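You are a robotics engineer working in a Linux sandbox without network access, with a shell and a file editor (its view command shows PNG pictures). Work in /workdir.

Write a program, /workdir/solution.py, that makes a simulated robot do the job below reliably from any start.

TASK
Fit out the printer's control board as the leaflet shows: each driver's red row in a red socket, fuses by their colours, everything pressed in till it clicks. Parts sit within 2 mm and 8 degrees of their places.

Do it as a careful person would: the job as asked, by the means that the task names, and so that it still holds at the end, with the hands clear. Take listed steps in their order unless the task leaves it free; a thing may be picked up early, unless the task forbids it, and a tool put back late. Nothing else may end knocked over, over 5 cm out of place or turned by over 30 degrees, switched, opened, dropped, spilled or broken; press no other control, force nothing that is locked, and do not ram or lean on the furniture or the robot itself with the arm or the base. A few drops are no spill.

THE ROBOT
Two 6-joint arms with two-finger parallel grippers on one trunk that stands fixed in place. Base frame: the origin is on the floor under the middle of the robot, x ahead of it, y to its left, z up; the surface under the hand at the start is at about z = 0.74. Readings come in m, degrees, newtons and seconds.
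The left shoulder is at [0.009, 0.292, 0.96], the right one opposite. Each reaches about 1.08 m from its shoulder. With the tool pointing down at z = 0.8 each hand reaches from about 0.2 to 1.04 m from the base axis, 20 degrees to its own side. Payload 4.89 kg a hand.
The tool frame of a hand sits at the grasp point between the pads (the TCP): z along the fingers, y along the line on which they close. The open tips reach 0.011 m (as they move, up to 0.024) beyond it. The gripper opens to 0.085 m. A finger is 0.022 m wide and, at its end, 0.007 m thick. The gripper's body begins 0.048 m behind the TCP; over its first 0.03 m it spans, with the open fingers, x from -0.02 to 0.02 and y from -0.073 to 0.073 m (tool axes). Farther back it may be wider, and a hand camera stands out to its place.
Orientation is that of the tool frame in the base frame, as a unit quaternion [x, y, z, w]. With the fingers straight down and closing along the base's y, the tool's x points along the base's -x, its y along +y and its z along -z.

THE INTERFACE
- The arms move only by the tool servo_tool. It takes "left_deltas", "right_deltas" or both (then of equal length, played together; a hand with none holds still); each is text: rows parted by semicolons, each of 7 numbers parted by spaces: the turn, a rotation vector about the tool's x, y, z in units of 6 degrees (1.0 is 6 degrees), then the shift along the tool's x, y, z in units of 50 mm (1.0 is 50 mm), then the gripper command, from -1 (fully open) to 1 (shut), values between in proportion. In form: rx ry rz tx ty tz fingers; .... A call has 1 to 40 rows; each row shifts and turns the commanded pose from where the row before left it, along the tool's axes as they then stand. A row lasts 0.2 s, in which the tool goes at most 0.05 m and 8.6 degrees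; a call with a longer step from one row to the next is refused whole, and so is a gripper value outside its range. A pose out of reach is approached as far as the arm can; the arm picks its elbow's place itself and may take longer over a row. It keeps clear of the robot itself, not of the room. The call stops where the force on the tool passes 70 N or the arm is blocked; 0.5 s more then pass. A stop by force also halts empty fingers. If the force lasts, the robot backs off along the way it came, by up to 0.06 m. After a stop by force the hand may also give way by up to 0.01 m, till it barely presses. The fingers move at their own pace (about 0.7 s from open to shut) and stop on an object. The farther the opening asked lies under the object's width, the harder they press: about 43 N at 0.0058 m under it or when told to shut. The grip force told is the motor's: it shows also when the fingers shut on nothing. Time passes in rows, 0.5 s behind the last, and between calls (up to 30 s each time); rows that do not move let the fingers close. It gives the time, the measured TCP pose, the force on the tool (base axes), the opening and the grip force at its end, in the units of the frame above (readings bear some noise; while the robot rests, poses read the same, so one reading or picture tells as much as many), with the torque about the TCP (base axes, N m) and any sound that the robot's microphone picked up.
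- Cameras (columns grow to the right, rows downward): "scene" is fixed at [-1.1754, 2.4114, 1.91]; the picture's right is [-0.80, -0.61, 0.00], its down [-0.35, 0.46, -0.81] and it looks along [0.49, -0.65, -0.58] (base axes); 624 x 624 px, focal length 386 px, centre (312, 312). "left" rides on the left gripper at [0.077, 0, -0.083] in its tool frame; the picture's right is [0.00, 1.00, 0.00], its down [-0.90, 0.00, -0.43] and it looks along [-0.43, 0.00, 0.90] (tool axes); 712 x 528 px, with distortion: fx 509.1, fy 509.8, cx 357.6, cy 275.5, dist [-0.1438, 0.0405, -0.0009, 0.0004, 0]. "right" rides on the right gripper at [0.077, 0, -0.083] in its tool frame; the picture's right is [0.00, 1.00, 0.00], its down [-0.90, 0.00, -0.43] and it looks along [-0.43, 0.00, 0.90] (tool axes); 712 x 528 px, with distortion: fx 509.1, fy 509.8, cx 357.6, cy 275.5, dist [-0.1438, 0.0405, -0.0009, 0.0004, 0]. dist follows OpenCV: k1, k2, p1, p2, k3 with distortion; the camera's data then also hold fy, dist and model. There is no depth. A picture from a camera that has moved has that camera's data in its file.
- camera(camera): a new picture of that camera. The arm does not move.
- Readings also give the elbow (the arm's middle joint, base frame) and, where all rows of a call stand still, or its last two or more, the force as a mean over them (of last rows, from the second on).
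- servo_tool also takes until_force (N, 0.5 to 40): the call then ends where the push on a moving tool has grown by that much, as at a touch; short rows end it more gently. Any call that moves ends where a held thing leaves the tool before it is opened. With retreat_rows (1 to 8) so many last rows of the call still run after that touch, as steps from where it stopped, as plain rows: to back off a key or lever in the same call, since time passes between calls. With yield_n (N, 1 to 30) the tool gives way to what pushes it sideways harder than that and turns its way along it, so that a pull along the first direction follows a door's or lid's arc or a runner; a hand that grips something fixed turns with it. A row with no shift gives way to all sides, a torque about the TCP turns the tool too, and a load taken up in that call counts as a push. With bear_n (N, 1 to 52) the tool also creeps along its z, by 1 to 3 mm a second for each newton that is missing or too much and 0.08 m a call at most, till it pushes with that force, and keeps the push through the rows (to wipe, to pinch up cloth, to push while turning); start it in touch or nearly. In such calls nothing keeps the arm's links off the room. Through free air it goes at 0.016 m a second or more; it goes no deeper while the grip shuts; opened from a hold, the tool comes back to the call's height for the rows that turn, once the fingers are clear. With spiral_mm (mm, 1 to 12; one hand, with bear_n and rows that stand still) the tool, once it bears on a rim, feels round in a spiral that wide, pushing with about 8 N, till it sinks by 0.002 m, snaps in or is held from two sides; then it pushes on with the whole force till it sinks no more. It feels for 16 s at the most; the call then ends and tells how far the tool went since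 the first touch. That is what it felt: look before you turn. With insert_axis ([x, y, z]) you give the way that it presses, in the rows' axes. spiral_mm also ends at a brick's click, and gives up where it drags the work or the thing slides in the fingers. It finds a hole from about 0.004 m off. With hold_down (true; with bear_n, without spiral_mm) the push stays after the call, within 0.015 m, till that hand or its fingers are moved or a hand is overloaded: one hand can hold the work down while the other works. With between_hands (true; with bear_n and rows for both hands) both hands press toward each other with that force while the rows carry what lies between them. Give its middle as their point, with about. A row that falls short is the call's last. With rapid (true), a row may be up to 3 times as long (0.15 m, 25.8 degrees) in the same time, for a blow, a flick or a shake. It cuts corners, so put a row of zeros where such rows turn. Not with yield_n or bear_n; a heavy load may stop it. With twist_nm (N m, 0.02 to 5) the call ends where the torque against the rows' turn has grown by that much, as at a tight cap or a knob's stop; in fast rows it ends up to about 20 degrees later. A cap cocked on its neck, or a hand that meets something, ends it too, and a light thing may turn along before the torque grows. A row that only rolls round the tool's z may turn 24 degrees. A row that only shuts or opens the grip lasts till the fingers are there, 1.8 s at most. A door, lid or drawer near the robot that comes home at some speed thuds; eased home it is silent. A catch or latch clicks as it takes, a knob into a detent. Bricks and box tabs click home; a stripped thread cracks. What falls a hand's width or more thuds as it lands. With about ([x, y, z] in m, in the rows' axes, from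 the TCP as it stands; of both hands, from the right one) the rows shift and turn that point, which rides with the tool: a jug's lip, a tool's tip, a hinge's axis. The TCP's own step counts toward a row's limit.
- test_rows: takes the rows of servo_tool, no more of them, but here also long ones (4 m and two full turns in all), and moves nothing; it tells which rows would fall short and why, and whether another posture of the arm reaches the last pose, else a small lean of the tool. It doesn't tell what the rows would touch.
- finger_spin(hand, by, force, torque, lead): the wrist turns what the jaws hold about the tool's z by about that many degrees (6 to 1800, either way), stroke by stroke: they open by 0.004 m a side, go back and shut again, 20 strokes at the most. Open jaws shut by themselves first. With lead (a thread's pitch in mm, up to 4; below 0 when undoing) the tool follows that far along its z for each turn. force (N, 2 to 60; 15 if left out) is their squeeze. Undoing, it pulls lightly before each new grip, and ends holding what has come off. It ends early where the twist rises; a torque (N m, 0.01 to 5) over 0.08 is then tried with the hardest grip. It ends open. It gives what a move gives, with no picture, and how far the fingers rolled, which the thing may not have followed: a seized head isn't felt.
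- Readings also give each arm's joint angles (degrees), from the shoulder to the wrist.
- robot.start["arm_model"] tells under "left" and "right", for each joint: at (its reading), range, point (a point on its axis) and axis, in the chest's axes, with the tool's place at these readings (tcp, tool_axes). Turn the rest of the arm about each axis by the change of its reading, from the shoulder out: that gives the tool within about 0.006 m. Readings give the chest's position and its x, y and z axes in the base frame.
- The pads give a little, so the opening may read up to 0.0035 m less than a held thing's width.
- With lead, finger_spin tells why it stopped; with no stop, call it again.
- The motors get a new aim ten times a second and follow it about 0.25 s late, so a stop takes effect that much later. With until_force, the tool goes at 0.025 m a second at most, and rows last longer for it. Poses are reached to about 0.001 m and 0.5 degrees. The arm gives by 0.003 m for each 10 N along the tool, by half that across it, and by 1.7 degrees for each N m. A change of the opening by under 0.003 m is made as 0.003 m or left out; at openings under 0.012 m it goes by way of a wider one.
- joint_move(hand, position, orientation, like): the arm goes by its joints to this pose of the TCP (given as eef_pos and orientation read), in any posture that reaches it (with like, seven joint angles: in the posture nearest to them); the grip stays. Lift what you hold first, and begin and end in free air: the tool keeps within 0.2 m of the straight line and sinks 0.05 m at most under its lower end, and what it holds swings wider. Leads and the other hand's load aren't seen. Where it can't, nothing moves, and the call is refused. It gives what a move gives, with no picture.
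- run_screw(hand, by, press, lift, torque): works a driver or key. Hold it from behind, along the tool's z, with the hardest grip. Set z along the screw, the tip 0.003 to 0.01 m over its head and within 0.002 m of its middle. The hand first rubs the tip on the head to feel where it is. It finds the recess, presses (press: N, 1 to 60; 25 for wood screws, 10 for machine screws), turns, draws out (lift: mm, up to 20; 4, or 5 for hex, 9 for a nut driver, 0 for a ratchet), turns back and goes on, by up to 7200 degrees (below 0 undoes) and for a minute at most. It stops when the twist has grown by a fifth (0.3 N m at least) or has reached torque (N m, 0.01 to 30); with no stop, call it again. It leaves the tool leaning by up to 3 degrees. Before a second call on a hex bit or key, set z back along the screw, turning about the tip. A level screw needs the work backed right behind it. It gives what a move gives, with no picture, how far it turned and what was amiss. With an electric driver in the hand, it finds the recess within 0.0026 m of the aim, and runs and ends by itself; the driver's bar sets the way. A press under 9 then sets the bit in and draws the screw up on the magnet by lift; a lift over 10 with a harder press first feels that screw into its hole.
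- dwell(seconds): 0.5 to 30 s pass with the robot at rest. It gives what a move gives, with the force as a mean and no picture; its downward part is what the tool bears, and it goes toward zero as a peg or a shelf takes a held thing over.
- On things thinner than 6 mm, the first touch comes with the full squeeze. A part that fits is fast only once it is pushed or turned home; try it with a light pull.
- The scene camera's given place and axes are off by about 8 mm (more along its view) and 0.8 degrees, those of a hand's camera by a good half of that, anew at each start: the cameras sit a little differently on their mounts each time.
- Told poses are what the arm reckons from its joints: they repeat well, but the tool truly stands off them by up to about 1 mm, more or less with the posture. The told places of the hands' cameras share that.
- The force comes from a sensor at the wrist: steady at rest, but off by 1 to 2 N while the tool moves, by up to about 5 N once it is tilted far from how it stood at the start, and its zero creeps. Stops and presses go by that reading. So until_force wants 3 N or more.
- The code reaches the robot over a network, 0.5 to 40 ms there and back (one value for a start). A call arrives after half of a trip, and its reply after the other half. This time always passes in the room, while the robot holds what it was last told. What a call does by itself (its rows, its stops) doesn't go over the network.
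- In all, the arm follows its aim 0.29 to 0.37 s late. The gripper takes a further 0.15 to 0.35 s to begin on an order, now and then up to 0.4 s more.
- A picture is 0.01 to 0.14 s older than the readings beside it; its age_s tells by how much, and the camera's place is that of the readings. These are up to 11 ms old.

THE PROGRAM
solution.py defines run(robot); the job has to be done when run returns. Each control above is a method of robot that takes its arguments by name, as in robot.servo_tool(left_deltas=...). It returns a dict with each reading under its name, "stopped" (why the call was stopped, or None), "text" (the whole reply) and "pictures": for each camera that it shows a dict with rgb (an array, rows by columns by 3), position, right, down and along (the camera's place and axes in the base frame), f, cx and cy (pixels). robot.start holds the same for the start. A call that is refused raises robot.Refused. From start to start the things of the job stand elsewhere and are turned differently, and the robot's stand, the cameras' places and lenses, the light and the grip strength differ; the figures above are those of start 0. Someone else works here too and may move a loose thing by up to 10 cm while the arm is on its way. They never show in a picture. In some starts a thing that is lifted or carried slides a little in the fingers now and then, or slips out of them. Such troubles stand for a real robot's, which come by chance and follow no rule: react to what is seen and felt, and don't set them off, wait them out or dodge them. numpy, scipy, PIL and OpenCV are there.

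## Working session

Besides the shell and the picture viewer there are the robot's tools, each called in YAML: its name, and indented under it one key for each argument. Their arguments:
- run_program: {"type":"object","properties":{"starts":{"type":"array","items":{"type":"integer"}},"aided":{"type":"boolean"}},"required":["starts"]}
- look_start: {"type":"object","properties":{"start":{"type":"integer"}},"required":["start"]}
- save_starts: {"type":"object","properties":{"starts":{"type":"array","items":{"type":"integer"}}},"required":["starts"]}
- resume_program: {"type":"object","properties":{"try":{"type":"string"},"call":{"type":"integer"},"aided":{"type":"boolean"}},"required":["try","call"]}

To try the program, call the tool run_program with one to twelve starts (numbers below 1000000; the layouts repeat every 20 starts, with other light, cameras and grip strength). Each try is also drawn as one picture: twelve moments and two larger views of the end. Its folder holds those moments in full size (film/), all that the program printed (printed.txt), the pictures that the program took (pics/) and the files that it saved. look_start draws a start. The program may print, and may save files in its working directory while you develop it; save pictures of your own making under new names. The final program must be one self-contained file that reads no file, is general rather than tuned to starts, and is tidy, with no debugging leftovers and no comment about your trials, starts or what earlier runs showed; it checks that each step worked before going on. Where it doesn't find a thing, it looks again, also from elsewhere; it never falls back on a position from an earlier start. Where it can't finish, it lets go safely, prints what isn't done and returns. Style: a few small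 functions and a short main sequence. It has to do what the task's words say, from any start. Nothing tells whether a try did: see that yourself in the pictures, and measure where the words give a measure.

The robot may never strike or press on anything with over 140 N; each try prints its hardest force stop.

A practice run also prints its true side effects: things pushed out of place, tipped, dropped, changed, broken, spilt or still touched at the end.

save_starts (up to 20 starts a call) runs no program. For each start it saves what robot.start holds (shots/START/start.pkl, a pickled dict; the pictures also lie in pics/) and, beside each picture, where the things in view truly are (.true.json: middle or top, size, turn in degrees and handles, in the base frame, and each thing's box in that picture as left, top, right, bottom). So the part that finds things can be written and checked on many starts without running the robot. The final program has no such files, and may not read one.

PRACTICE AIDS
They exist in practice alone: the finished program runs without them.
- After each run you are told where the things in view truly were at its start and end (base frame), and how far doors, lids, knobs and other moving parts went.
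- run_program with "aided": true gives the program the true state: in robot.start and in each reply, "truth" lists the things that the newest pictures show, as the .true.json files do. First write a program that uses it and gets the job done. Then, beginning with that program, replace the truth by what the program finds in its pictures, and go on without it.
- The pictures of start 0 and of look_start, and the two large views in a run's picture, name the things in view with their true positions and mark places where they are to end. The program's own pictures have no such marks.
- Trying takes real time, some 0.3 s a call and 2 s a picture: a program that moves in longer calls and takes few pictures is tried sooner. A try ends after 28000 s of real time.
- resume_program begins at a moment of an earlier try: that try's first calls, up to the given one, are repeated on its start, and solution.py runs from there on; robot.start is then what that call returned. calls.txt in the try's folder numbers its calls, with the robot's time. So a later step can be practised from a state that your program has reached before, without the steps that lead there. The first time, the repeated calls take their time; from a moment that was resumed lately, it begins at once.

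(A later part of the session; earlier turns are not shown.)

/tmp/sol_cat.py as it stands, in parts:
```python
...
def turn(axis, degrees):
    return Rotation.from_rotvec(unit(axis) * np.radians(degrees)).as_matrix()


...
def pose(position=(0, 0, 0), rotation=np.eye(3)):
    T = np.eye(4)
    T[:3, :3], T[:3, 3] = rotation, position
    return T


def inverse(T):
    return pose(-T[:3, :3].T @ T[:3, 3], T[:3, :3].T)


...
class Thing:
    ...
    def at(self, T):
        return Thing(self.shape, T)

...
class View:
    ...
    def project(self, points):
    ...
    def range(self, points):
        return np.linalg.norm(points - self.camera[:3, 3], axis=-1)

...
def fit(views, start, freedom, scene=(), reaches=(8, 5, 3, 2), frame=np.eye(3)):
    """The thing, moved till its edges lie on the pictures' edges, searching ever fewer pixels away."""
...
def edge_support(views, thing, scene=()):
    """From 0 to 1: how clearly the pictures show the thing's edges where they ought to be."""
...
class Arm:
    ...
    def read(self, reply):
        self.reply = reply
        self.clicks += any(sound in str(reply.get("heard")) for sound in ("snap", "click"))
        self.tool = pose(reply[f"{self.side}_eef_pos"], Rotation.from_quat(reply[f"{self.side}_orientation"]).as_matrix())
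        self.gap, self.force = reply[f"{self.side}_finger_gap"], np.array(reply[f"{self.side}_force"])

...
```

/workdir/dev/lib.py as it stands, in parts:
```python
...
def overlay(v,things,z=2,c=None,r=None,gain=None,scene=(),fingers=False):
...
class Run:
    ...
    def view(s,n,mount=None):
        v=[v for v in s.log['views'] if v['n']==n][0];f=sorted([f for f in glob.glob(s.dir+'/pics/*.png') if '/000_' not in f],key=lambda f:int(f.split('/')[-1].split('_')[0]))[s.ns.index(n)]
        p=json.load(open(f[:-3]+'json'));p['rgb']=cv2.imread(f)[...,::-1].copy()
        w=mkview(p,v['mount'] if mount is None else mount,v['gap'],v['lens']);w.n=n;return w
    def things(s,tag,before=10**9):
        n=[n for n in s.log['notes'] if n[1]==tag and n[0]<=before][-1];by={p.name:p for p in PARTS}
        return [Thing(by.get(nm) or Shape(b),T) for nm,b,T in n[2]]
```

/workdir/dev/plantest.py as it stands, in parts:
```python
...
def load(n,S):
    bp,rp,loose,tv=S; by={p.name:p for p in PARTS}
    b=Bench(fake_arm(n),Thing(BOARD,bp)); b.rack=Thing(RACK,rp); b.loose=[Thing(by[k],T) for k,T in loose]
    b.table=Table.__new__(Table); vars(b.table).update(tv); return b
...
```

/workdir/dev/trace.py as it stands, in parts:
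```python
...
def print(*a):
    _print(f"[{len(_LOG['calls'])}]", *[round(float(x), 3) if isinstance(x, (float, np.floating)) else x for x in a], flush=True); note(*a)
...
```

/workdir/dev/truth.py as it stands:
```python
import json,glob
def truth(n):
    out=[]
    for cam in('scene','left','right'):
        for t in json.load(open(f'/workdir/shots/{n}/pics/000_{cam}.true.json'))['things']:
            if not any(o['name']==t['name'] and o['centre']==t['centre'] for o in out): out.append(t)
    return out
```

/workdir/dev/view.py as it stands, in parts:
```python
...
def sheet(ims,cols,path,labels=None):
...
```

View /workdir/start0/pics/000_scene.png

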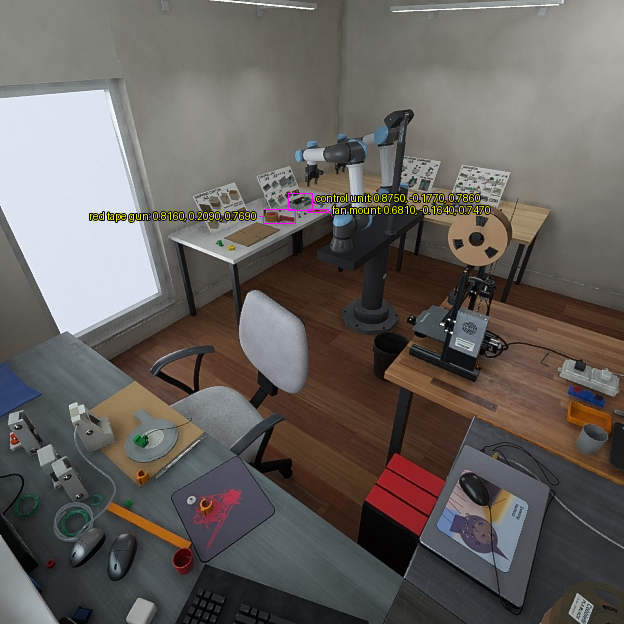

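```bash
cd /workdir && ls shots | tr '\n' ' '; ls shots/9 shots/9/pics; ls runs/020_start9 runs/020_start9/film; ls dev; python3 -c "
import pickle
s=pickle.load(open('shots/9/start.pkl','rb'))
m=s['arm_model']['right']
for k,v in m.items(): print(k,v)
"; cat shots/9/pics/000_scene.true.json | head -c 1500
```

```text
0 1 10 11 12 13 14 15 16 17 18 19 2 3 4 5 6 7 8 9 shots/9:
pics
start.pkl

shots/9/pics:
000_left.json
000_left.png
000_left.true.json
000_right.json
000_right.png
000_right.true.json
000_scene.json
000_scene.png
000_scene.true.json
runs/020_start9:
calls.txt
film
film.png
notes.txt
pics
printed.txt
solution.py
trace.pkl

runs/020_start9/film:
00_0s.png
01_51s.png
02_137s.png
03_199s.png
04_319s.png
05_515s.png
06_803s.png
07_1054s.png
08_1309s.png
09_1531s.png
10_1884s.png
11_2257s.png
afterbear.py
ba.py
ba2.py
base.py
c1.py
c2.py
c3.py
c4.py
c5.py
c6.py
c7.py
cal18.pkl
calls.py
dims.py
drops.py
e1.py
e2.py
e3.py
e4.py
e5.py
fake.py
flip.py
inhand.py
lib.py
m1.py
mk.sh
mkx.sh
pairs.py
plantest.py
trace.py
truth.py
view.py
x1.py
at [-12.0, 2.05, 0.0, 102.31, 104.39, 90.09, -11.98]
range [[-170.0, 170.0], [-95.0, 112.0], [0.0, 0.0], [2.0, 164.0], [-66.0, 273.0], [-170.0, 170.0], [-175.0, 175.0]]
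point [[0.06, -0.42, 0.0], [0.0887, -0.285, 0.0], [0.0887, -0.285, 0.0], [0.0763, -0.4163, 0.4247], [0.4478, -0.4953, 0.3275], [0.4742, -0.371, 0.3275], [0.572, -0.392, 0.2275]]
axis [[0.0, 0.0, 1.0], [0.2079, 0.9782, 0.0], [0.0, 0.0, 0.0], [0.2079, 0.9782, 0.0], [-0.2079, -0.9782, 0.0], [-0.9782, 0.2079, -0.0005], [0.0001, -0.0017, -1.0]]
slides [False, False, False, False, False, False, False]
tcp [0.572, -0.3922, 0.0855]
tool_axes [[-1.0, 0.0003, -0.0001], [0.0003, 1.0, -0.0017], [0.0001, -0.0017, -1.0]]
{"time_s": 0.0, "things": [{"name": "control unit", "centre": [0.871, -0.145, 0.786], "size": [0.2, 0.11, 0.093], "yaw": 88.0, "tilt": 0, "foot_top_z": [0.74, 0.833], "box": [447, 329, 487, 356]}, {"name": "stepper driver", "centre": [0.731, -0.167, 0.747], "size": [0.015, 0.02, 0.023], "yaw": -68.0, "tilt": 102, "foot_top_z": [0.737, 0.757]}, {"name": "stepper driver", "centre": [0.837, 0.01, 0.747], "size": [0.015, 0.02, 0.023], "yaw": 37.0, "tilt": 102, "foot_top_z": [0.737, 0.757]}, {"name": "stepper driver", "centre": [0.671, -0.098, 0.747], "size": [0.015, 0.02, 0.023], "yaw": -25.0, "tilt": 102, "foot_top_z": [0.737, 0.757]}, {"name": "stepper driver", "centre": [0.95, 0.068, 0.747], "size": [0.015, 0.02, 0.023], "yaw": 162.0, "tilt": 102, "foot_top_z": [0.737, 0.757]}, {"name": "stepper driver", "centre": [0.899, 0.027, 0.747], "size": [0.015, 0.02, 0.023], "yaw": 10.0, "tilt": 102, "foot_top_z": [0.737, 0.757]}, {"name": "red fuse", "centre": [0.743, -0.226, 0.742], "size": [0.006, 0.019, 0.019], "yaw": 137.0, "tilt": 88, "foot_top_z": [0.739, 0.746]}, {"name": "blue fuse", "centre": [0.736, -0.44, 0.742], "size": [0.006, 0.019, 0.019], "yaw": 142.0, "tilt": 88, "foot_top_z": [0.739, 0.746]}, {"name": "yellow fuse", "centre": [0.794, -0.298, 0.745], "size": [0.006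, 0.019, 0.019], "yaw": 157.0, "tilt": 88, "foot_top_z": [0.742, 0.749]}, {"name": "relay", "centre": [0.921, -0.304, 0.748], "size": [0.022, 0.016, 0.032], "yaw": -78.0, "tilt": 90, "foot_top_z": [0.74, 0.7
```

```bash
cd /workdir && cat dev/drops.py; python3 dev/drops.py 020 | cut -c1-220; for s in 2 5 7 9; do echo == $s; cut -c1-150 runs/020_start$s/printed.txt | head -30; done
```

```text
import pickle,sys,glob,numpy as np,os
for d in sorted(glob.glob('/workdir/runs/*')):
    if not os.path.exists(d+'/trace.pkl') or (len(sys.argv)>1 and os.path.basename(d)<sys.argv[1]): continue
    C=pickle.load(open(d+'/trace.pkl','rb'))['calls']
    side='left' if int(d.split('start')[1].split('_')[0])%20 in(5,14) else 'right'
    held=None;n_c=0;out=[]
    for n,(name,k,r) in enumerate(C,1):
        if side+'_finger_gap' not in r or r[side+'_finger_gap'] is None: continue
        g,f=r[side+'_finger_gap'],r[side+'_finger_force'];p=np.array(r[side+'_eef_pos'])
        if held is None and g>0.003 and f>25: held=(n,r['time_s'],p,g);n_c+=1
        elif held is not None and (g<0.002 or 'left the tool' in str(r['stopped'])):
            out.append(f"   drop call {n} (+{n-held[0]}) gap {held[3]} dt {r['time_s']-held[1]:.1f} moved {np.round((p-held[2])*1e3)} {str(r['stopped'])[:60]} {r.get('heard')}");held=None
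        elif held is not None and f<5: held=None
    if n_c: print(os.path.basename(d),'carries',n_c);print('\n'.join(out))
020_start2 carries 25

020_start5 carries 27

020_start7 carries 25
   drop call 74 (+2) gap 0.0205 dt 3.8 moved [ -0.  -0. 106.] stopped in row 11 (right hand): the held thing left the tool None
020_start9 carries 23
   drop call 128 (+3) gap 0.014 dt 4.6 moved [ 61. -56.  89.] stopped in row 7 (right hand): the held thing left the tool; None
   drop call 646 (+2) gap 0.022 dt 3.2 moved [-0.  1. 78.] stopped in row 9 (right hand): the held thing left the tool; None
== 2
[312] red fuse: it is not in the fingers
[690] Finished.
[690] cpu 176.534
== 5
[158] driver: it is not in the fingers
[286] driver: it has shifted in the fingers
[625] plug: it has shifted in the fingers
[675] plug: it has shifted in the fingers
[738] plug: it has shifted in the fingers
[879] Finished.
[879] cpu 276.668
== 7
[74] driver: it is not in the fingers
[112] driver: it is not in the fingers
[164] driver: the fingers met something above it
[392] driver: it is not to be seen
[420] driver: it is not to be seen
[452] driver: it is not to be seen
[483] driver: it is not to be seen
[484] Not done: driver
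[822] Finished.
[822] cpu 273.124
== 9
[128] driver: it is not in the fingers
[341] driver: it is not to be seen
[378] driver: it is not to be seen
[406] driver: it is not to be seen
[434] driver: it is not to be seen
[435] Not done: driver
[552] yellow fuse: it is not in the fingers
[646] relay: it is not in the fingers
[742] plug: the fingers met something above it
[782] plug: the fingers met something above it
[822] plug: the fingers met something above it
[860] plug: the fingers met something above it
[861] Not done: plug
[869] plug: the fingers met something above it
[907] plug: the fingers met something above it
[947] plug: the fingers met something above it
[985] plug: the fingers met something above it
[986] Not done: plug
[1025] Finished.
[1025] cpu 422.664
```

```bash
cd /workdir && for s in 2 5 7 9; do echo == $s; grep -E "plan|checkpoint" runs/020_start$s/notes.txt | grep plan | awk '{printf "%s c%s w%.0f %.0f>%.0f %s | ", $1,$3,$4,$5,$6,$7}' ; echo; done
```

```text
== 2
[47] c17.262 w20 0>0 driver | [63] c11.283 w20 75>27 driver | [79] c0.28 w14 0>0 driver | [108] c17.28 w20 3>3 driver | [124] c11.294 w20 75>27 driver | [140] c0.291 w14 0>0 driver | [168] c22.824 w23 13>12 driver | [184] c11.293 w20 75>27 driver | [200] c0.297 w14 0>0 driver | [230] c0.29 w14 0>0 driver | [260] c11.252 w20 24>78 driver | [276] c0.286 w14 0>0 driver | [308] c11.624 w19 0>0 red | [346] c11.623 w19 0>0 red | [362] c5.118 w19 79>9 red | [397] c11.667 w19 0>0 blue | [413] c5.165 w19 76>12 blue | [447] c11.617 w19 0>0 yellow | [463] c5.118 w19 79>9 yellow | [500] c8.778 w22 6>6 relay | [516] c3.729 w22 78>12 relay | [552] c9.022 w20 63>27 plug | [568] c0.444 w11 0>0 plug | [604] c9.021 w20 63>27 plug | [620] c0.449 w11 0>0 plug | [657] c0.724 w40 0>0 fan | 
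== 5
[47] c11.262 w20 24>78 driver | [63] c0.287 w14 0>0 driver | [91] c11.267 w20 24>78 driver | [107] c0.301 w14 0>0 driver | [138] c11.27 w20 24>78 driver | [154] c0.294 w14 0>0 driver | [196] c11.251 w20 24>78 driver | [212] c0.282 w14 0>0 driver | [241] c11.257 w20 24>78 driver | [257] c0.287 w14 0>0 driver | [329] c0.282 w14 0>0 driver | [361] c0.283 w14 0>0 driver | [390] c11.659 w19 0>0 red | [406] c5.118 w19 79>9 red | [441] c11.906 w19 9>0 blue | [457] c5.169 w19 76>12 blue | [496] c11.673 w19 0>0 yellow | [512] c5.181 w19 76>12 yellow | [547] c8.722 w22 0>0 relay | [563] c3.904 w22 75>15 relay | [601] c9.198 w20 57>33 plug | [617] c0.474 w11 0>0 plug | [664] c0.445 w11 0>0 plug | [714] c10.949 w20 15>75 plug | [730] c0.445 w11 0>0 plug | [777] c0.441 w11 0>0 plug | [815] c0.444 w11 0>0 plug | [848] c0.722 w40 0>0 fan | 
== 7
[53] c25.211 w28 18>18 driver | [69] c11.167 w20 78>24 driver | [108] c11.289 w20 24>78 driver | [146] c17.269 w20 0>0 driver | [162] c11.296 w20 75>27 driver | [198] c11.221 w20 24>78 driver | [214] c0.285 w14 0>0 driver | [246] c11.266 w20 24>78 driver | [262] c0.298 w14 0>0 driver | [291] c11.279 w20 24>78 driver | [307] c0.286 w14 0>0 driver | [337] c17.143 w20 0>0 driver | [353] c11.166 w20 78>24 driver | [369] c0.282 w14 1>0 driver | [490] c11.629 w19 0>0 red | [506] c5.116 w19 79>9 red | [543] c11.678 w19 0>0 blue | [559] c5.174 w19 76>12 blue | [593] c11.705 w19 0>0 yellow | [610] c5.197 w19 76>12 yellow | [644] c8.746 w22 0>0 relay | [660] c3.734 w22 78>12 relay | [694] c9.273 w20 54>36 plug | [710] c0.473 w11 0>0 plug | [743] c9.243 w20 54>36 plug | [759] c0.443 w11 0>0 plug | [795] c0.722 w40 1>0 fan | 
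== 9
[46] c11.241 w20 24>78 driver | [62] c0.28 w14 0>0 driver | [90] c17.15 w20 0>0 driver | [106] c11.156 w20 78>24 driver | [122] c0.289 w14 0>0 driver | [162] c25.881 w30 27>27 driver | [178] c11.159 w20 78>24 driver | [194] c0.283 w14 0>0 driver | [223] c17.227 w20 9>9 driver | [239] c11.155 w20 78>24 driver | [255] c0.284 w14 0>0 driver | [292] c11.26 w20 24>78 driver | [308] c0.283 w14 0>0 driver | [441] c11.621 w19 0>0 red | [457] c5.121 w19 79>9 red | [493] c11.613 w19 0>0 blue | [509] c5.112 w19 79>9 blue | [548] c19.692 w25 2>0 yellow | [592] c16.555 w19 11>2 yellow | [608] c5.159 w19 76>12 yellow | [641] c8.746 w22 0>0 relay | [684] c9.738 w16 0>0 relay | [701] c4.234 w16 78>12 relay | [740] c9.014 w20 63>27 plug | [780] c9.013 w20 63>27 plug | [820] c9.014 w20 63>27 plug | [858] c9.014 w20 63>27 plug | [867] c9.649 w20 63>27 plug | [905] c9.648 w20 63>27 plug | [945] c9.647 w20 63>27 plug | [983] c9.649 w20 63>27 plug | [992] c0.721 w40 0>0 fan | 
```

```bash
cd /workdir && cat dev/calls.py; python3 dev/calls.py 020_start2 308 313 200; python3 dev/calls.py 020_start5 154 159 200; python3 dev/calls.py 020_start7 108 113 200; python3 dev/calls.py 020_start9 548 553 200
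```

```text
import pickle,sys,glob,numpy as np
d=glob.glob(f'/workdir/runs/{sys.argv[1]}*')[0]; L=pickle.load(open(d+'/trace.pkl','rb'))
side='left' if int(d.split('start')[1].split('_')[0])%20 in(5,14) else 'right'
std=None
for n in range(int(sys.argv[2]),min(int(sys.argv[3]),len(L['calls']))+1):
    name,k,r=L['calls'][n-1]
    rows=[v for a,v in k.items() if 'deltas' in a]
    extra=[l for l in r['text'].split('\n') if not l.startswith(('left','right','chest','time_s'))]
    print(n,name,len(rows[0].split(';')) if rows else '',{a:(np.round(v,2).tolist() if not isinstance(v,str) else v) for a,v in k.items() if 'deltas' not in a},r.get('time_s'),r.get(side+'_eef_pos'),'F',r.get(side+'_force'),'gap',r.get(side+'_finger_gap'),r.get(side+'_finger_force'),[e[:int(sys.argv[4]) if len(sys.argv)>4 else 110] for e in extra if e.strip() and not e.startswith('truth')],[a for a in r if not a.startswith(('left','right','chest','time_s','text','stopped','truth'))])
308 camera  {'camera': 'right'} None None F None gap None None ['taken'] ['taken']
309 servo_tool 23 {} 692.5 [0.8485, -0.5182, 0.8712] F [-0.8, 0.1, 0.0] gap 0.0259 0.0 [] []
310 servo_tool 29 {'until_force': 4} 699.0 [0.8483, -0.5183, 0.765] F [-0.1, 0.0, 0.7] gap 0.0259 0.0 [] []
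311 servo_tool 1 {} 700.3 [0.8483, -0.5183, 0.765] F [-0.1, 0.2, 0.5] gap 0.0 43.1 [] []
312 dwell  {'seconds': 0.5} 701.3 [0.8483, -0.5183, 0.765] F [-0.2, 0.3, 0.4] gap 0.0 43.6 [] []
313 servo_tool 11 {} 704.1 [0.8492, -0.5184, 0.8712] F [-0.3, 0.4, 0.0] gap 0.0 43.4 [] []
154 camera  {'camera': 'left'} None None F None gap None None ['taken'] ['taken']
155 servo_tool 5 {} 345.3 [0.7174, 0.2185, 0.871] F [-0.3, 0.5, -0.2] gap 0.0208 0.1 [] []
156 servo_tool 27 {'until_force': 4} 351.3 [0.7178, 0.219, 0.7757] F [-0.2, 0.1, 0.2] gap 0.0208 0.0 [] []
157 servo_tool 1 {} 352.5 [0.7178, 0.219, 0.7757] F [-0.1, 0.1, 0.4] gap 0.0 47.4 [] []
158 dwell  {'seconds': 0.5} 353.5 [0.7178, 0.219, 0.7757] F [-0.1, 0.1, 0.4] gap 0.0 47.3 [] []
159 servo_tool 10 {} 356.1 [0.7176, 0.2183, 0.8713] F [0.0, 0.3, -0.4] gap 0.0 47.1 [] []
108 camera  {'camera': 'right'} None None F None gap None None ['taken'] ['taken']
109 servo_tool 9 {} 269.1 [0.7379, 0.0164, 0.8737] F [-0.8, 1.3, 0.7] gap 0.0273 0.0 [] []
110 servo_tool 29 {'until_force': 4} 275.8 [0.7378, 0.0166, 0.7676] F [-0.8, 1.2, 1.2] gap 0.0273 0.2 ["stopped in row 29 (right hand): the force on the tool changed by as much as was asked; the commanded pose now lies on the row's line, as far along as the tool got"] []
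111 servo_tool 1 {} 277.2 [0.7378, 0.0165, 0.7676] F [-0.8, 1.4, 0.8] gap 0.0 32.3 [] []
112 dwell  {'seconds': 0.5} 278.2 [0.7378, 0.0166, 0.7676] F [-0.6, 1.2, 0.9] gap 0.0 32.4 [] []
113 servo_tool 11 {} 281.0 [0.7375, 0.0166, 0.8741] F [-0.7, 1.6, 0.5] gap 0.0 32.2 [] []
548 camera  {'camera': 'right'} None None F None gap None None ['taken'] ['taken']
549 servo_tool 5 {} 1151.4 [0.7949, -0.2979, 0.8734] F [0.0, 0.3, 0.4] gap 0.0325 0.1 [] []
550 servo_tool 29 {'until_force': 4} 1157.8 [0.795, -0.2982, 0.7703] F [0.0, -0.5, 0.7] gap 0.0325 0.1 [] []
551 servo_tool 1 {} 1159.5 [0.7953, -0.2981, 0.772] F [-0.1, -0.2, 3.3] gap 0.0 38.7 [] []
552 dwell  {'seconds': 0.5} 1160.5 [0.7953, -0.298, 0.772] F [0.3, -0.6, 3.3] gap 0.0 39.0 [] []
553 servo_tool 10 {} 1161.5 [0.795, -0.2981, 0.7796] F [0.1, 0.0, 0.1] gap 0.0 39.5 ['stopped in row 4 (right hand): the held thing left the tool; the commanded pose is now the measured one'] []
```

```bash
cd /workdir && python3 dev/drops.py | cut -c1-170; python3 dev/calls.py 020_start9 124 129 200 | cut -c1-330;  python3 dev/calls.py 020_start9 643 647 200 | cut -c1-330; grep -n "part" runs/020_start9/notes.txt | awk -F: '$1<400' | grep -E "^\S*\[(15|16|67|68)" | cut -c1-150 | head -30
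```

```text
011_start0 carries 3
   drop call 105 (+3) gap 0.0192 dt 5.5 moved [-78.  77. 110.] stopped in row 6 (right hand): the held thing left the tool; thud
015_start0 carries 1

016_start0 carries 29
   drop call 134 (+3) gap 0.0192 dt 6.9 moved [-223.  231.  108.] stopped in row 14 (right hand): the held thing left the tool thud
   drop call 279 (+4) gap 0.0048 dt 11.3 moved [-114.  157.   66.] stopped in row 7 (right hand): the held thing left the tool; None
   drop call 380 (+3) gap 0.0189 dt 7.2 moved [ 79. -19. 121.] stopped in row 15 (right hand): the held thing left the tool thud
   drop call 425 (+2) gap 0.0128 dt 3.3 moved [-0. -0. 82.] stopped in row 10 (right hand): the held thing left the tool None
   drop call 1070 (+3) gap 0.0203 dt 8.1 moved [ 14. -92. 117.] stopped in row 19 (right hand): the held thing left the tool thud
   drop call 1338 (+33) gap 0.0115 dt 42.9 moved [ 18.   5. 107.] stopped in row 13 (right hand): the held thing left the tool thud
017_start0 carries 1

018_start0 carries 1

019_start2 carries 33

019_start7 carries 31
   drop call 638 (+2) gap 0.022 dt 3.1 moved [-0.  0. 56.] stopped in row 8 (right hand): the held thing left the tool; None
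   drop call 683 (+3) gap 0.022 dt 5.3 moved [-51.  81. 108.] stopped in row 8 (right hand): the held thing left the tool; thud
020_start2 carries 25

020_start5 carries 27

020_start7 carries 25
   drop call 74 (+2) gap 0.0205 dt 3.8 moved [ -0.  -0. 106.] stopped in row 11 (right hand): the held thing left the tool None
020_start9 carries 23
   drop call 128 (+3) gap 0.014 dt 4.6 moved [ 61. -56.  89.] stopped in row 7 (right hand): the held thing left the tool; None
   drop call 646 (+2) gap 0.022 dt 3.2 moved [-0.  1. 78.] stopped in row 9 (right hand): the held thing left the tool; None
124 servo_tool 27 {'until_force': 4} 282.6 [0.6697, -0.0063, 0.7757] F [0.5, 0.2, -0.3] gap 0.0208 0.1 [] []
125 servo_tool 1 {} 284.0 [0.6697, -0.0063, 0.7757] F [0.7, 0.0, 0.2] gap 0.014 49.2 [] []
126 dwell  {'seconds': 0.5} 285.1 [0.6697, -0.0063, 0.7757] F [0.5, -0.1, 0.1] gap 0.014 48.7 [] []
127 servo_tool 6 {} 286.9 [0.6694, -0.0065, 0.8153] F [-0.3, -0.5, -0.7] gap 0.014 48.8 [] []
128 servo_tool 16 {} 288.6 [0.7309, -0.0628, 0.8648] F [0.2, 0.0, 0.1] gap 0.0 39.9 ['stopped in row 7 (right hand): the held thing left the tool; the commanded pose is now the measured one'] []
129 servo_tool 5 {} 290.2 [0.7307, -0.0629, 0.8772] F [-0.1, 0.4, -0.3] gap 0.0 39.3 [] []
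643 servo_tool 29 {'until_force': 4} 1354.6 [0.9159, -0.3073, 0.7669] F [0.2, 0.1, 0.1] gap 0.0288 0.1 [] []
644 servo_tool 1 {} 1356.0 [0.9159, -0.3073, 0.7671] F [0.1, -0.3, 0.2] gap 0.022 48.9 [] []
645 dwell  {'seconds': 0.5} 1357.0 [0.9159, -0.3073, 0.767] F [0.4, -0.6, 0.1] gap 0.022 48.9 [] []
646 servo_tool 11 {} 1359.2 [0.9158, -0.3067, 0.8451] F [0.3, -1.0, -0.3] gap 0.0 38.9 ['stopped in row 9 (right hand): the held thing left the tool; the commanded pose is now the measured one'] []
647 servo_tool 5 {} 1360.8 [0.9155, -0.3069, 0.8716] F [-0.1, -0.6, -1.1] gap 0.0 39.7 [] []
61:[156] part 1.317 plug [ 892.03 -412.75  745.49] tilt 89.2 xz 0.01 yz 1.00 yaw -165.4 low -0.2
62:[156] part 1.267 yellow fuse [ 796.91 -296.89  742.31] tilt 87.5 xz -1.00 yz -0.01 yaw -22.9 low -0.3
63:[156] part 1.218 red fuse [ 744.11 -226.91  742.42] tilt 87.8 xz -1.00 yz -0.01 yaw -42.6 low -0.1
64:[156] part 1.208 blue fuse [ 737.77 -440.99  742.51] tilt 87.6 xz -1.00 yz -0.00 yaw -38.4 low -0.0
65:[156] part 1.131 fan mount [ 668.24 -301.8   747.53] tilt 0.4 xz -0.00 yz -0.01 yaw -92.7 low -0.1
66:[156] part 1.096 plug [ 787.52 -485.85  745.56] tilt 89.7 xz 0.01 yz 1.00 yaw 167.7 low -0.2
67:[156] part 1.089 relay [ 916.01 -306.62  755.97] tilt 179.1 xz 0.02 yz -0.00 yaw 103.4 low -0.2
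68:[156] part 1.004 driver [951.44  68.32 747.1 ] tilt 101.5 xz -0.98 yz 0.01 yaw 161.2 low -0.3
69:[156] part 0.998 driver [900.36  26.41 747.16] tilt 101.5 xz 0.98 yz -0.00 yaw 9.6 low -0.2
70:[156] part 0.921 driver [671.74 -98.41 747.14] tilt 101.6 xz 0.98 yz -0.00 yaw -25.7 low -0.2
317:[677] part 1.25 plug [ 891.51 -411.62  745.74] tilt 90.3 xz -0.01 yz 1.00 yaw -164.2 low -0.0
318:[677] part 1.185 relay [ 924.42 -328.29  750.76] tilt 90.3 xz -1.00 yz 0.01 yaw -118.0 low -0.4
319:[677] part 1.131 plug [ 787.78 -485.47  745.56] tilt 89.6 xz 0.01 yz 1.00 yaw 168.6 low -0.2
320:[677] part 1.124 fan mount [ 668.45 -301.43  747.7 ] tilt 0.3 xz -0.00 yz -0.00 yaw -92.8 low 0.0
321:[677] part 0.799 relay [970.59 193.01 750.9 ] tilt 89.7 xz -1.00 yz -0.01 yaw -59.4 low -0.2
```

```bash
cd /workdir && awk -F'[][]' '($2>=257 && $2<=290) || ($2>=617 && $2<=626) || ($2>=664&&$2<=676) || ($2>=730&&$2<=739)' runs/020_start5/notes.txt | grep -v steer | cut -c1-210
```

```text
[257] inspect 0.84 driver [717.17 224.84 752.09] tilt 0.2 xz 0.00 yz -0.00 yaw -134.3 low 0.6 [0.12 0.88 0.59]
[257] plan 0.287 14.0 0.132 0.203 driver [660.22 546.24 808.35] tilt 0.2 xz 0.00 yz -0.00 yaw 96.3 low 56.8
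[259] lower [-0.52  0.2  -0.57] [0.1 0.7 0.1] None
[261] closed 14.1 14.0 [0.2 0.5 0.2] [-0.52  0.2  -0.47] 59.1
[265] sight held [-0.8   0.22 -0.63] [-0.03  0.08  0.03] 0.589 board [ 0.32 -0.02  0.17] 794.6 0.026 0.657
[266] lower [-0.04  0.06  0.94] [0.3 0.5 0. ] None
[268] has slid? [ 0.   -0.05 -0.01] 0.441
[268] sight held [-7.23  0.   11.25] [-0.02  7.98  0.03] 0.572 board [-0.02  0.02 -0.33] 794.2 -0.023 0.579
[275] lower [0.2 0.4 0.7] [-0.4  0.4  0.5] None
[275] touch [-0.13  0.23 -8.78] [-0.11  0.18  0.05] [-0.4  0.4  0.5] 14.1 None [([0.661, 0.538, 0.815], 96.0, 8)]
[276] bear [ -0.11   0.37 -14.34] [-0.29  0.02  0.2 ] [-1.9 -0.1  7.8] 14.1 None [([0.661, 0.537, 0.81], 96.0, 8)]
[277] press 16 [661.6 533.4 833. ] [-4.1 -1.2 16.1] None
[278] press 24 [661.6 533.4 833. ] [-6.1 -4.1 25.1] None
[279] press 32 [661.7 532.7 832.5] [-7.3 -4.5 31.3] None
[280] press 40 [661.8 532.5 832.3] [-9.8 -4.5 40.1] None
[281] press 46 [661.8 532.4 832.2] [-9.9 -6.9 46.6] None
[282] press 52 [661.9 532.4 832.1] [-11.2  -7.1  52.1] None
[283] press 52 [661.9 532.4 832.1] [-13.4  -8.3  55. ] None
[286] has slid? [ 0.35 -0.    0.  ] 0.279
[286] sight held [ 2.19 -0.   -4.91] [ 0.    9.14 -0.  ] 0.342 board [-0.03 -0.14  0.3 ] 794.5 -0.04 0.568
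[286] driver: it has shifted in the fingers
[289] lower [-0.48  0.91  0.59] [0.4 1.3 2.9] None
[617] inspect 0.994 plug [708.8  232.92 751.92] tilt 0.4 xz -0.00 yz 0.01 yaw 46.2 low 0.8 [-8.33  8.9   0.87]
[617] plan 0.474 11.2 0.48 0.044 plug [711.   566.76 805.95] tilt 0.4 xz -0.01 yz -0.00 yaw 96.5 low 54.8
[619] lower [0.95 0.14 0.04] [ 0.2  0.2 -0.2] None
[621] closed 11.1 11.2 [ 0.6  0.2 -0.5] [0.95 0.14 0.04] 58.6
[625] has slid? [-0.29 -0.21  0.01] 0.315
[625] sight held [-0.4  -0.2   0.07] [ 0.08  0.79 -0.07] 0.335 board [-0.23 -1.24 -0.36] 793.8 0.16 0.618
[625] plug: it has shifted in the fingers
[664] inspect 0.865 plug [707.35 232.64 751.07] tilt 0.1 xz 0.00 yz 0.00 yaw 45.9 low -0.0 [-3.6  -0.71  0.01]
[664] plan 0.445 11.2 0.112 0.029 plug [710.08 565.69 806.25] tilt 0.1 xz 0.00 yz 0.00 yaw 96.7 low 55.2
[666] lower [-0.05  0.3  -0.28] [-0.5  0.5  0.3] None
[668] closed 11.1 11.2 [0.1 0.5 0.3] [-0.05  0.3  -0.28] 58.9
[672] has slid? [ 0.33  0.45 -0.  ] 0.191
[672] sight held [-2.08 -0.2  -0.34] [ 0.07  2.06 -0.08] 0.395 board [ 0.52 -0.14 -0.05] 794.1 -0.077 0.629
[673] lower [ 1.8   0.5  -0.68] [0.1 0.5 0.5] None
[675] has slid? [-0.2  -0.64 -0.  ] 0.339
[675] sight held [-0.04 -0.63 -0.26] [-0.16 -0.41 -0.01] 0.34 board [-0.19  0.06 -0.22] 793.9 -0.006 0.606
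[675] plug: it has shifted in the fingers
[730] inspect 0.832 plug [757.29 173.51 752.69] tilt 0.1 xz -0.00 yz 0.00 yaw 135.4 low 1.6 [-3.51 -1.64  1.64]
[730] plan 0.445 11.2 0.12 0.029 plug [709.92 565.82 806.11] tilt 0.1 xz 0.00 yz 0.00 yaw 96.7 low 55.0
[732] lower [ 1.2   0.46 -0.06] [ 0.1  0.6 -0.2] None
[734] closed 11.1 11.2 [0.5 0.8 0.4] [1.2  0.46 0.04] 58.5
[738] has slid? [-0.14 -0.04  0.01] 0.317
[738] sight held [-0.15 -0.04  0.  ] [ 0.04  1.9  -0.03] 0.341 board [ 0.57 -0.24  0.11] 794.1 -0.116 0.617
[738] plug: it has shifted in the fingers
```

```bash
cd /workdir && cat dev/view.py; cat > /tmp/a.py <<'E'
exec(open('dev/lib.py').read())
R=Run('020_start5')
ims=[]
for n in (265,268,286,625,672,675,738):
    v=R.view(n); held,board,gripped=R.things('sight',n)
    c=v.project(gripped.middle).astype(int)
    ims.append(overlay(v,[],z=2,c=c,r=90))
    ims.append(overlay(v,[held],z=2,c=c,r=90))
W=np.vstack([np.hstack(ims[i:i+4]+[ims[0]*0]*(4-len(ims[i:i+4]))) for i in range(0,len(ims),4)])
cv2.imwrite('v/a.png',W[...,::-1])
E
python3 /tmp/a.py
```

```text
import numpy as np,cv2,pickle
def sheet(ims,cols,path,labels=None):
    h=max(i.shape[0] for i in ims);w=max(i.shape[1] for i in ims)
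    rows=(len(ims)+cols-1)//cols
    S=np.zeros((rows*h,cols*w,3),np.uint8)
    for k,i in enumerate(ims):
        i=np.ascontiguousarray(i)
        if labels: cv2.putText(i,str(labels[k]),(3,14),0,0.5,(255,0,255),1,cv2.LINE_AA)
        S[k//cols*h:k//cols*h+i.shape[0],k%cols*w:k%cols*w+i.shape[1]]=i
    cv2.imwrite(path,S[...,::-1])
def crop(im,c,r,z,gain=1.0):
    M=np.array([[z,0,-(c[0]-r)*z+(z-1)/2],[0,z,-(c[1]-r)*z+(z-1)/2]],float)
    o=cv2.warpAffine(im,M,(int(2*r*z),int(2*r*z)),flags=cv2.INTER_CUBIC)
    return np.clip(o*float(gain),0,255).astype(np.uint8)
```

View /workdir/v/a.png

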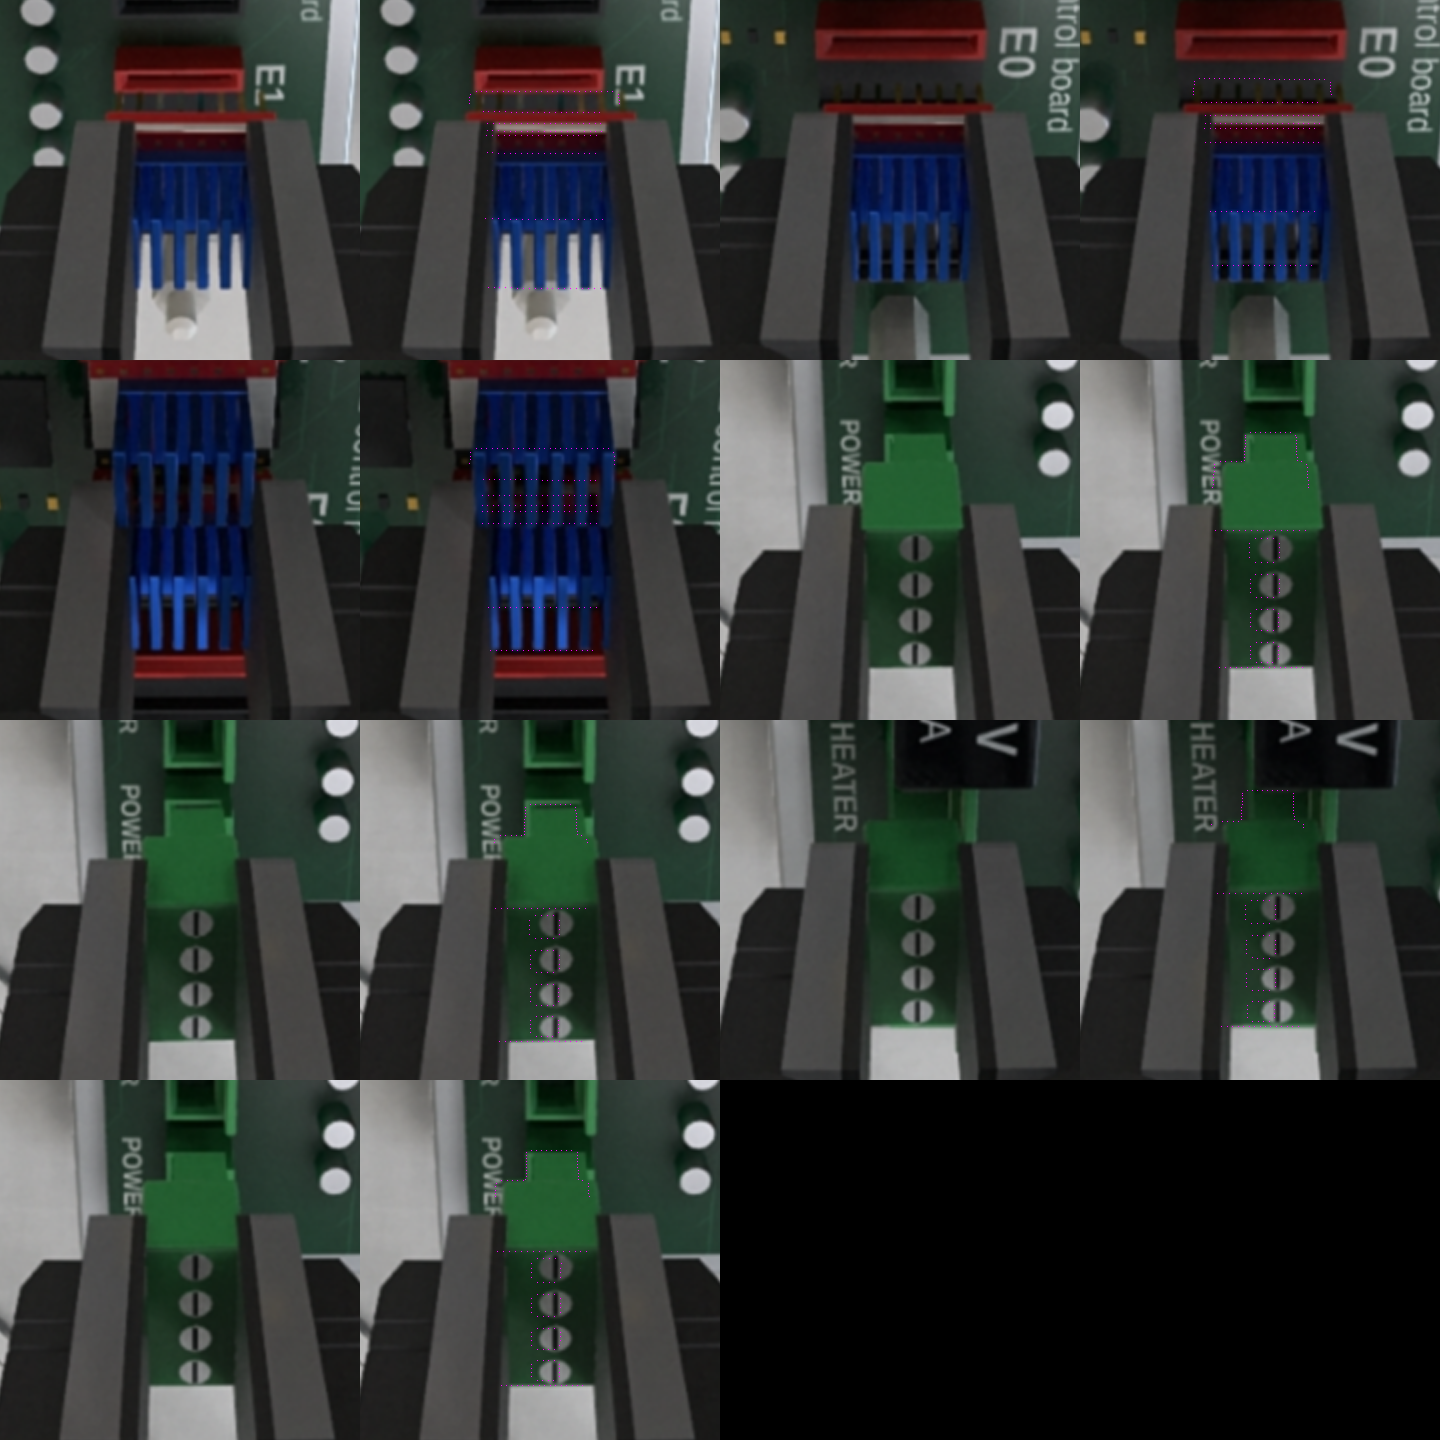

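```bash
cd /workdir && cat > /tmp/a.py <<'E'
exec(open('dev/lib.py').read())
ims=[]
for name in ('020_start5','020_start2','020_start7'):
    R=Run(name)
    for n,tag,th,more in R.log['notes']:
        if tag=='inspect' and th and th[0][0]=='plug':
            t=R.things('inspect',n)[0]
            for m in [k for k in R.ns if k<=n][-2:]:
                v=R.view(m); c=v.project(t.middle).astype(int)
                ims.append((name[-1]+' '+str(m),overlay(v,[],z=4,c=c,r=45)))
print(len(ims))
ims=ims[:16]
sheet([i for _,i in ims],4,'v/a.png',[l for l,_ in ims])
E
python3 /tmp/a.py
```

```text
30
```

View /workdir/v/a.png

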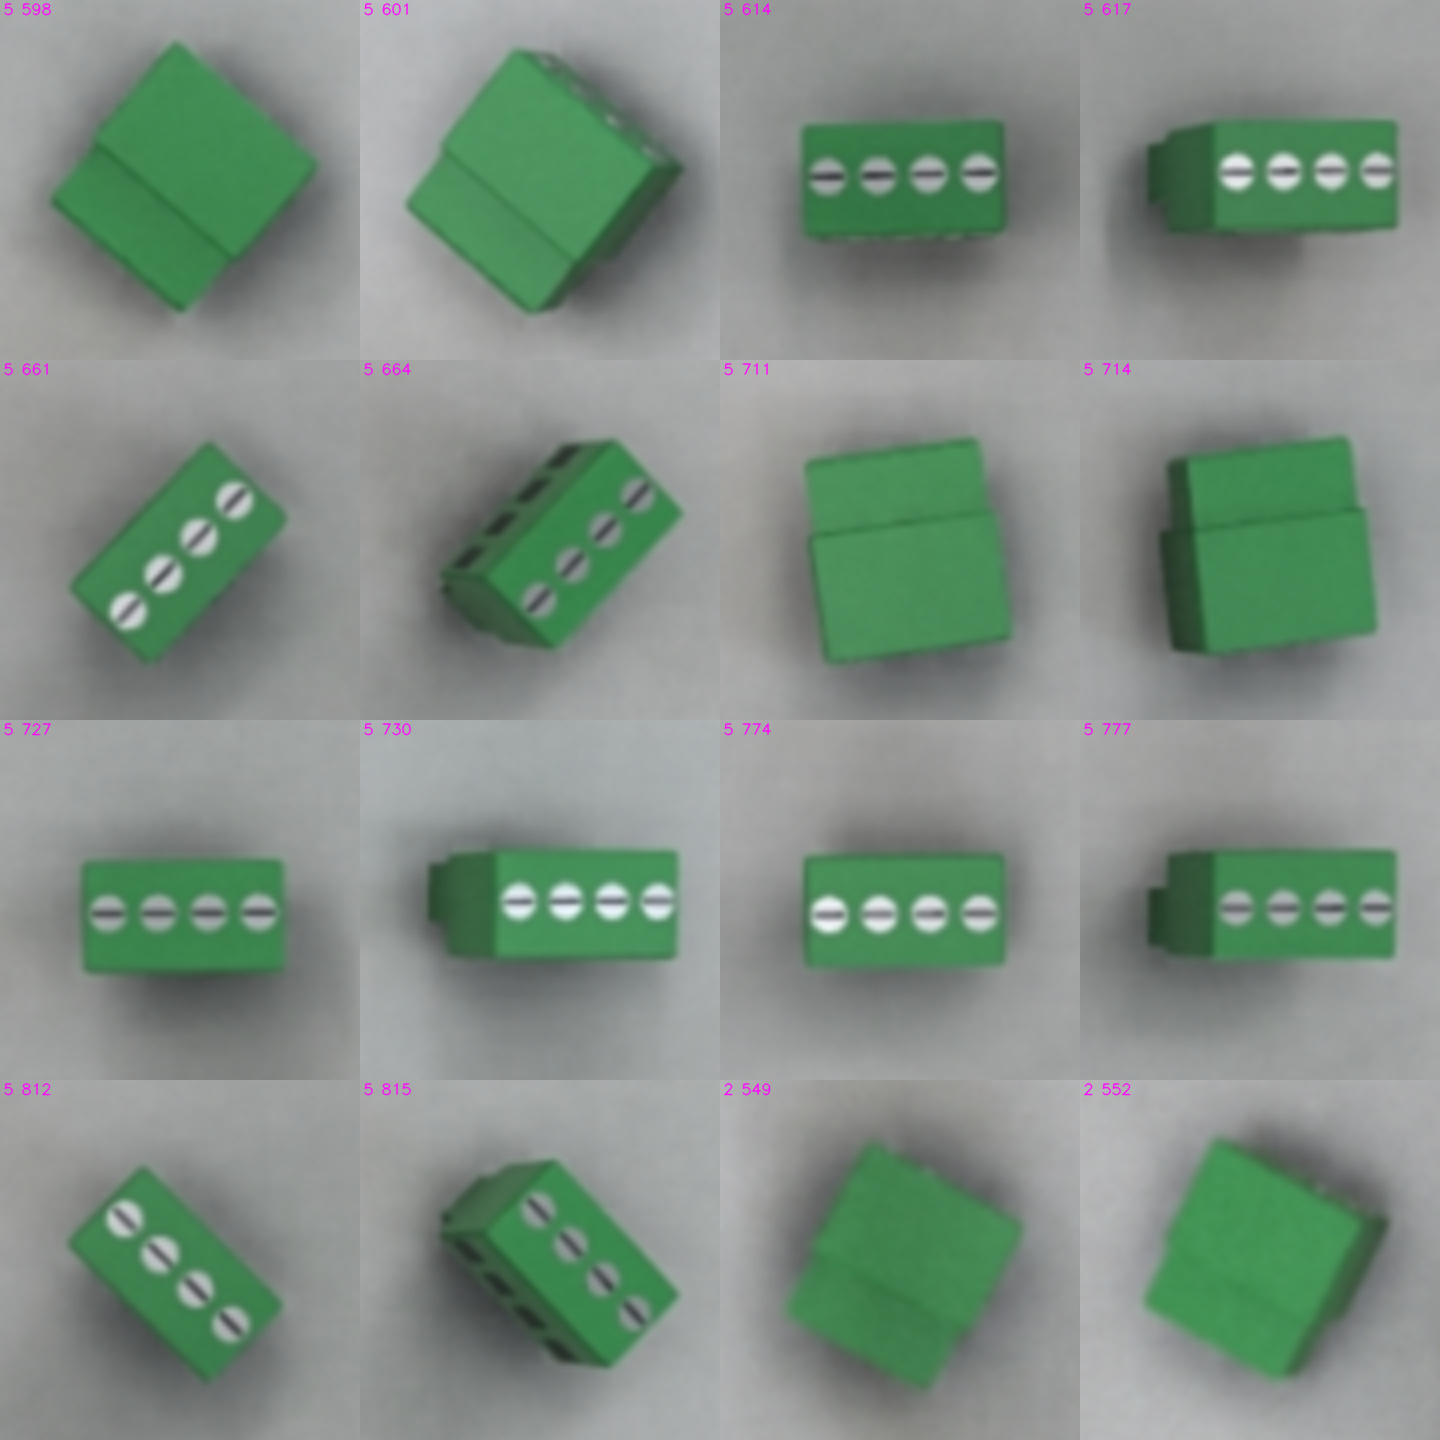

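```bash
cd /workdir && cat > /tmp/a.py <<'E'
exec(open('dev/lib.py').read())
R=Run('020_start5')
ims=[]
print([ (n,t) for n,t,_,_ in R.log['notes'] if t=='sight' and n>600])
for n in (625,672,738,785):
    v=R.view(n); held,board,gripped=R.things('sight',n)
    c=v.project(gripped.middle).astype(int)
    flip=gripped.at(gripped.pose@pose(rotation=turn(Z,180)))
    print(n,'mount',np.degrees(v.mount[:3]),v.mount[3:]*1e3,'held in tool',(inverse(v.tool)@gripped.pose)[:3,3]*1e3,(inverse(v.tool)@gripped.pose)[:3,1])
    for th in (gripped,flip):
        f=fit([v],th,(0.3,3,0.3,2,1,2),[board],frame=v.tool[:3,:3])
        print('   ',edge_support([v],f,[board]),(f.middle-th.middle)@v.tool[:3,:3]*1e3)
        ims.append(overlay(v,[f],z=3,c=c,r=70,fingers=True))
sheet(ims,4,'v/a.png')
E
python3 /tmp/a.py
```

```text
[(625, 'sight'), (672, 'sight'), (675, 'sight'), (738, 'sight'), (785, 'sight'), (788, 'sight'), (794, 'sight'), (823, 'sight'), (826, 'sight'), (831, 'sight'), (856, 'sight'), (859, 'sight')]
625 mount [ 0.429  0.13  -0.049] [-0.101 -2.87   7.861] held in tool [ 0.927  0.    39.07 ] [-0.  1. -0.]
    0.6394082944289324 [-0.313  1.046 -0.051]
    0.35008841208508784 [-0.916  0.006  0.602]
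672 mount [ 0.429  0.13  -0.049] [-0.101 -2.87   7.861] held in tool [ 0.156  0.    38.679] [-0.  1.  0.]
    0.6124401562498762 [-1.718  1.004 -0.733]
    0.3571062785896313 [-1.879  0.032 -0.558]
738 mount [ 0.429  0.13  -0.049] [-0.101 -2.87   7.861] held in tool [-0.554  0.    39.001] [-0.  1.  0.]
    0.606022759742993 [-0.019  1.019 -0.18 ]
    0.3334745929400614 [-0.058 -0.019 -0.101]
785 mount [ 0.429  0.13  -0.049] [-0.101 -2.87   7.861] held in tool [-0.573  0.    38.791] [ 0.  1. -0.]
    0.7054584820013043 [-0.27   1.039 -1.195]
    0.40692145339257096 [-0.97   0.993 -0.416]
```

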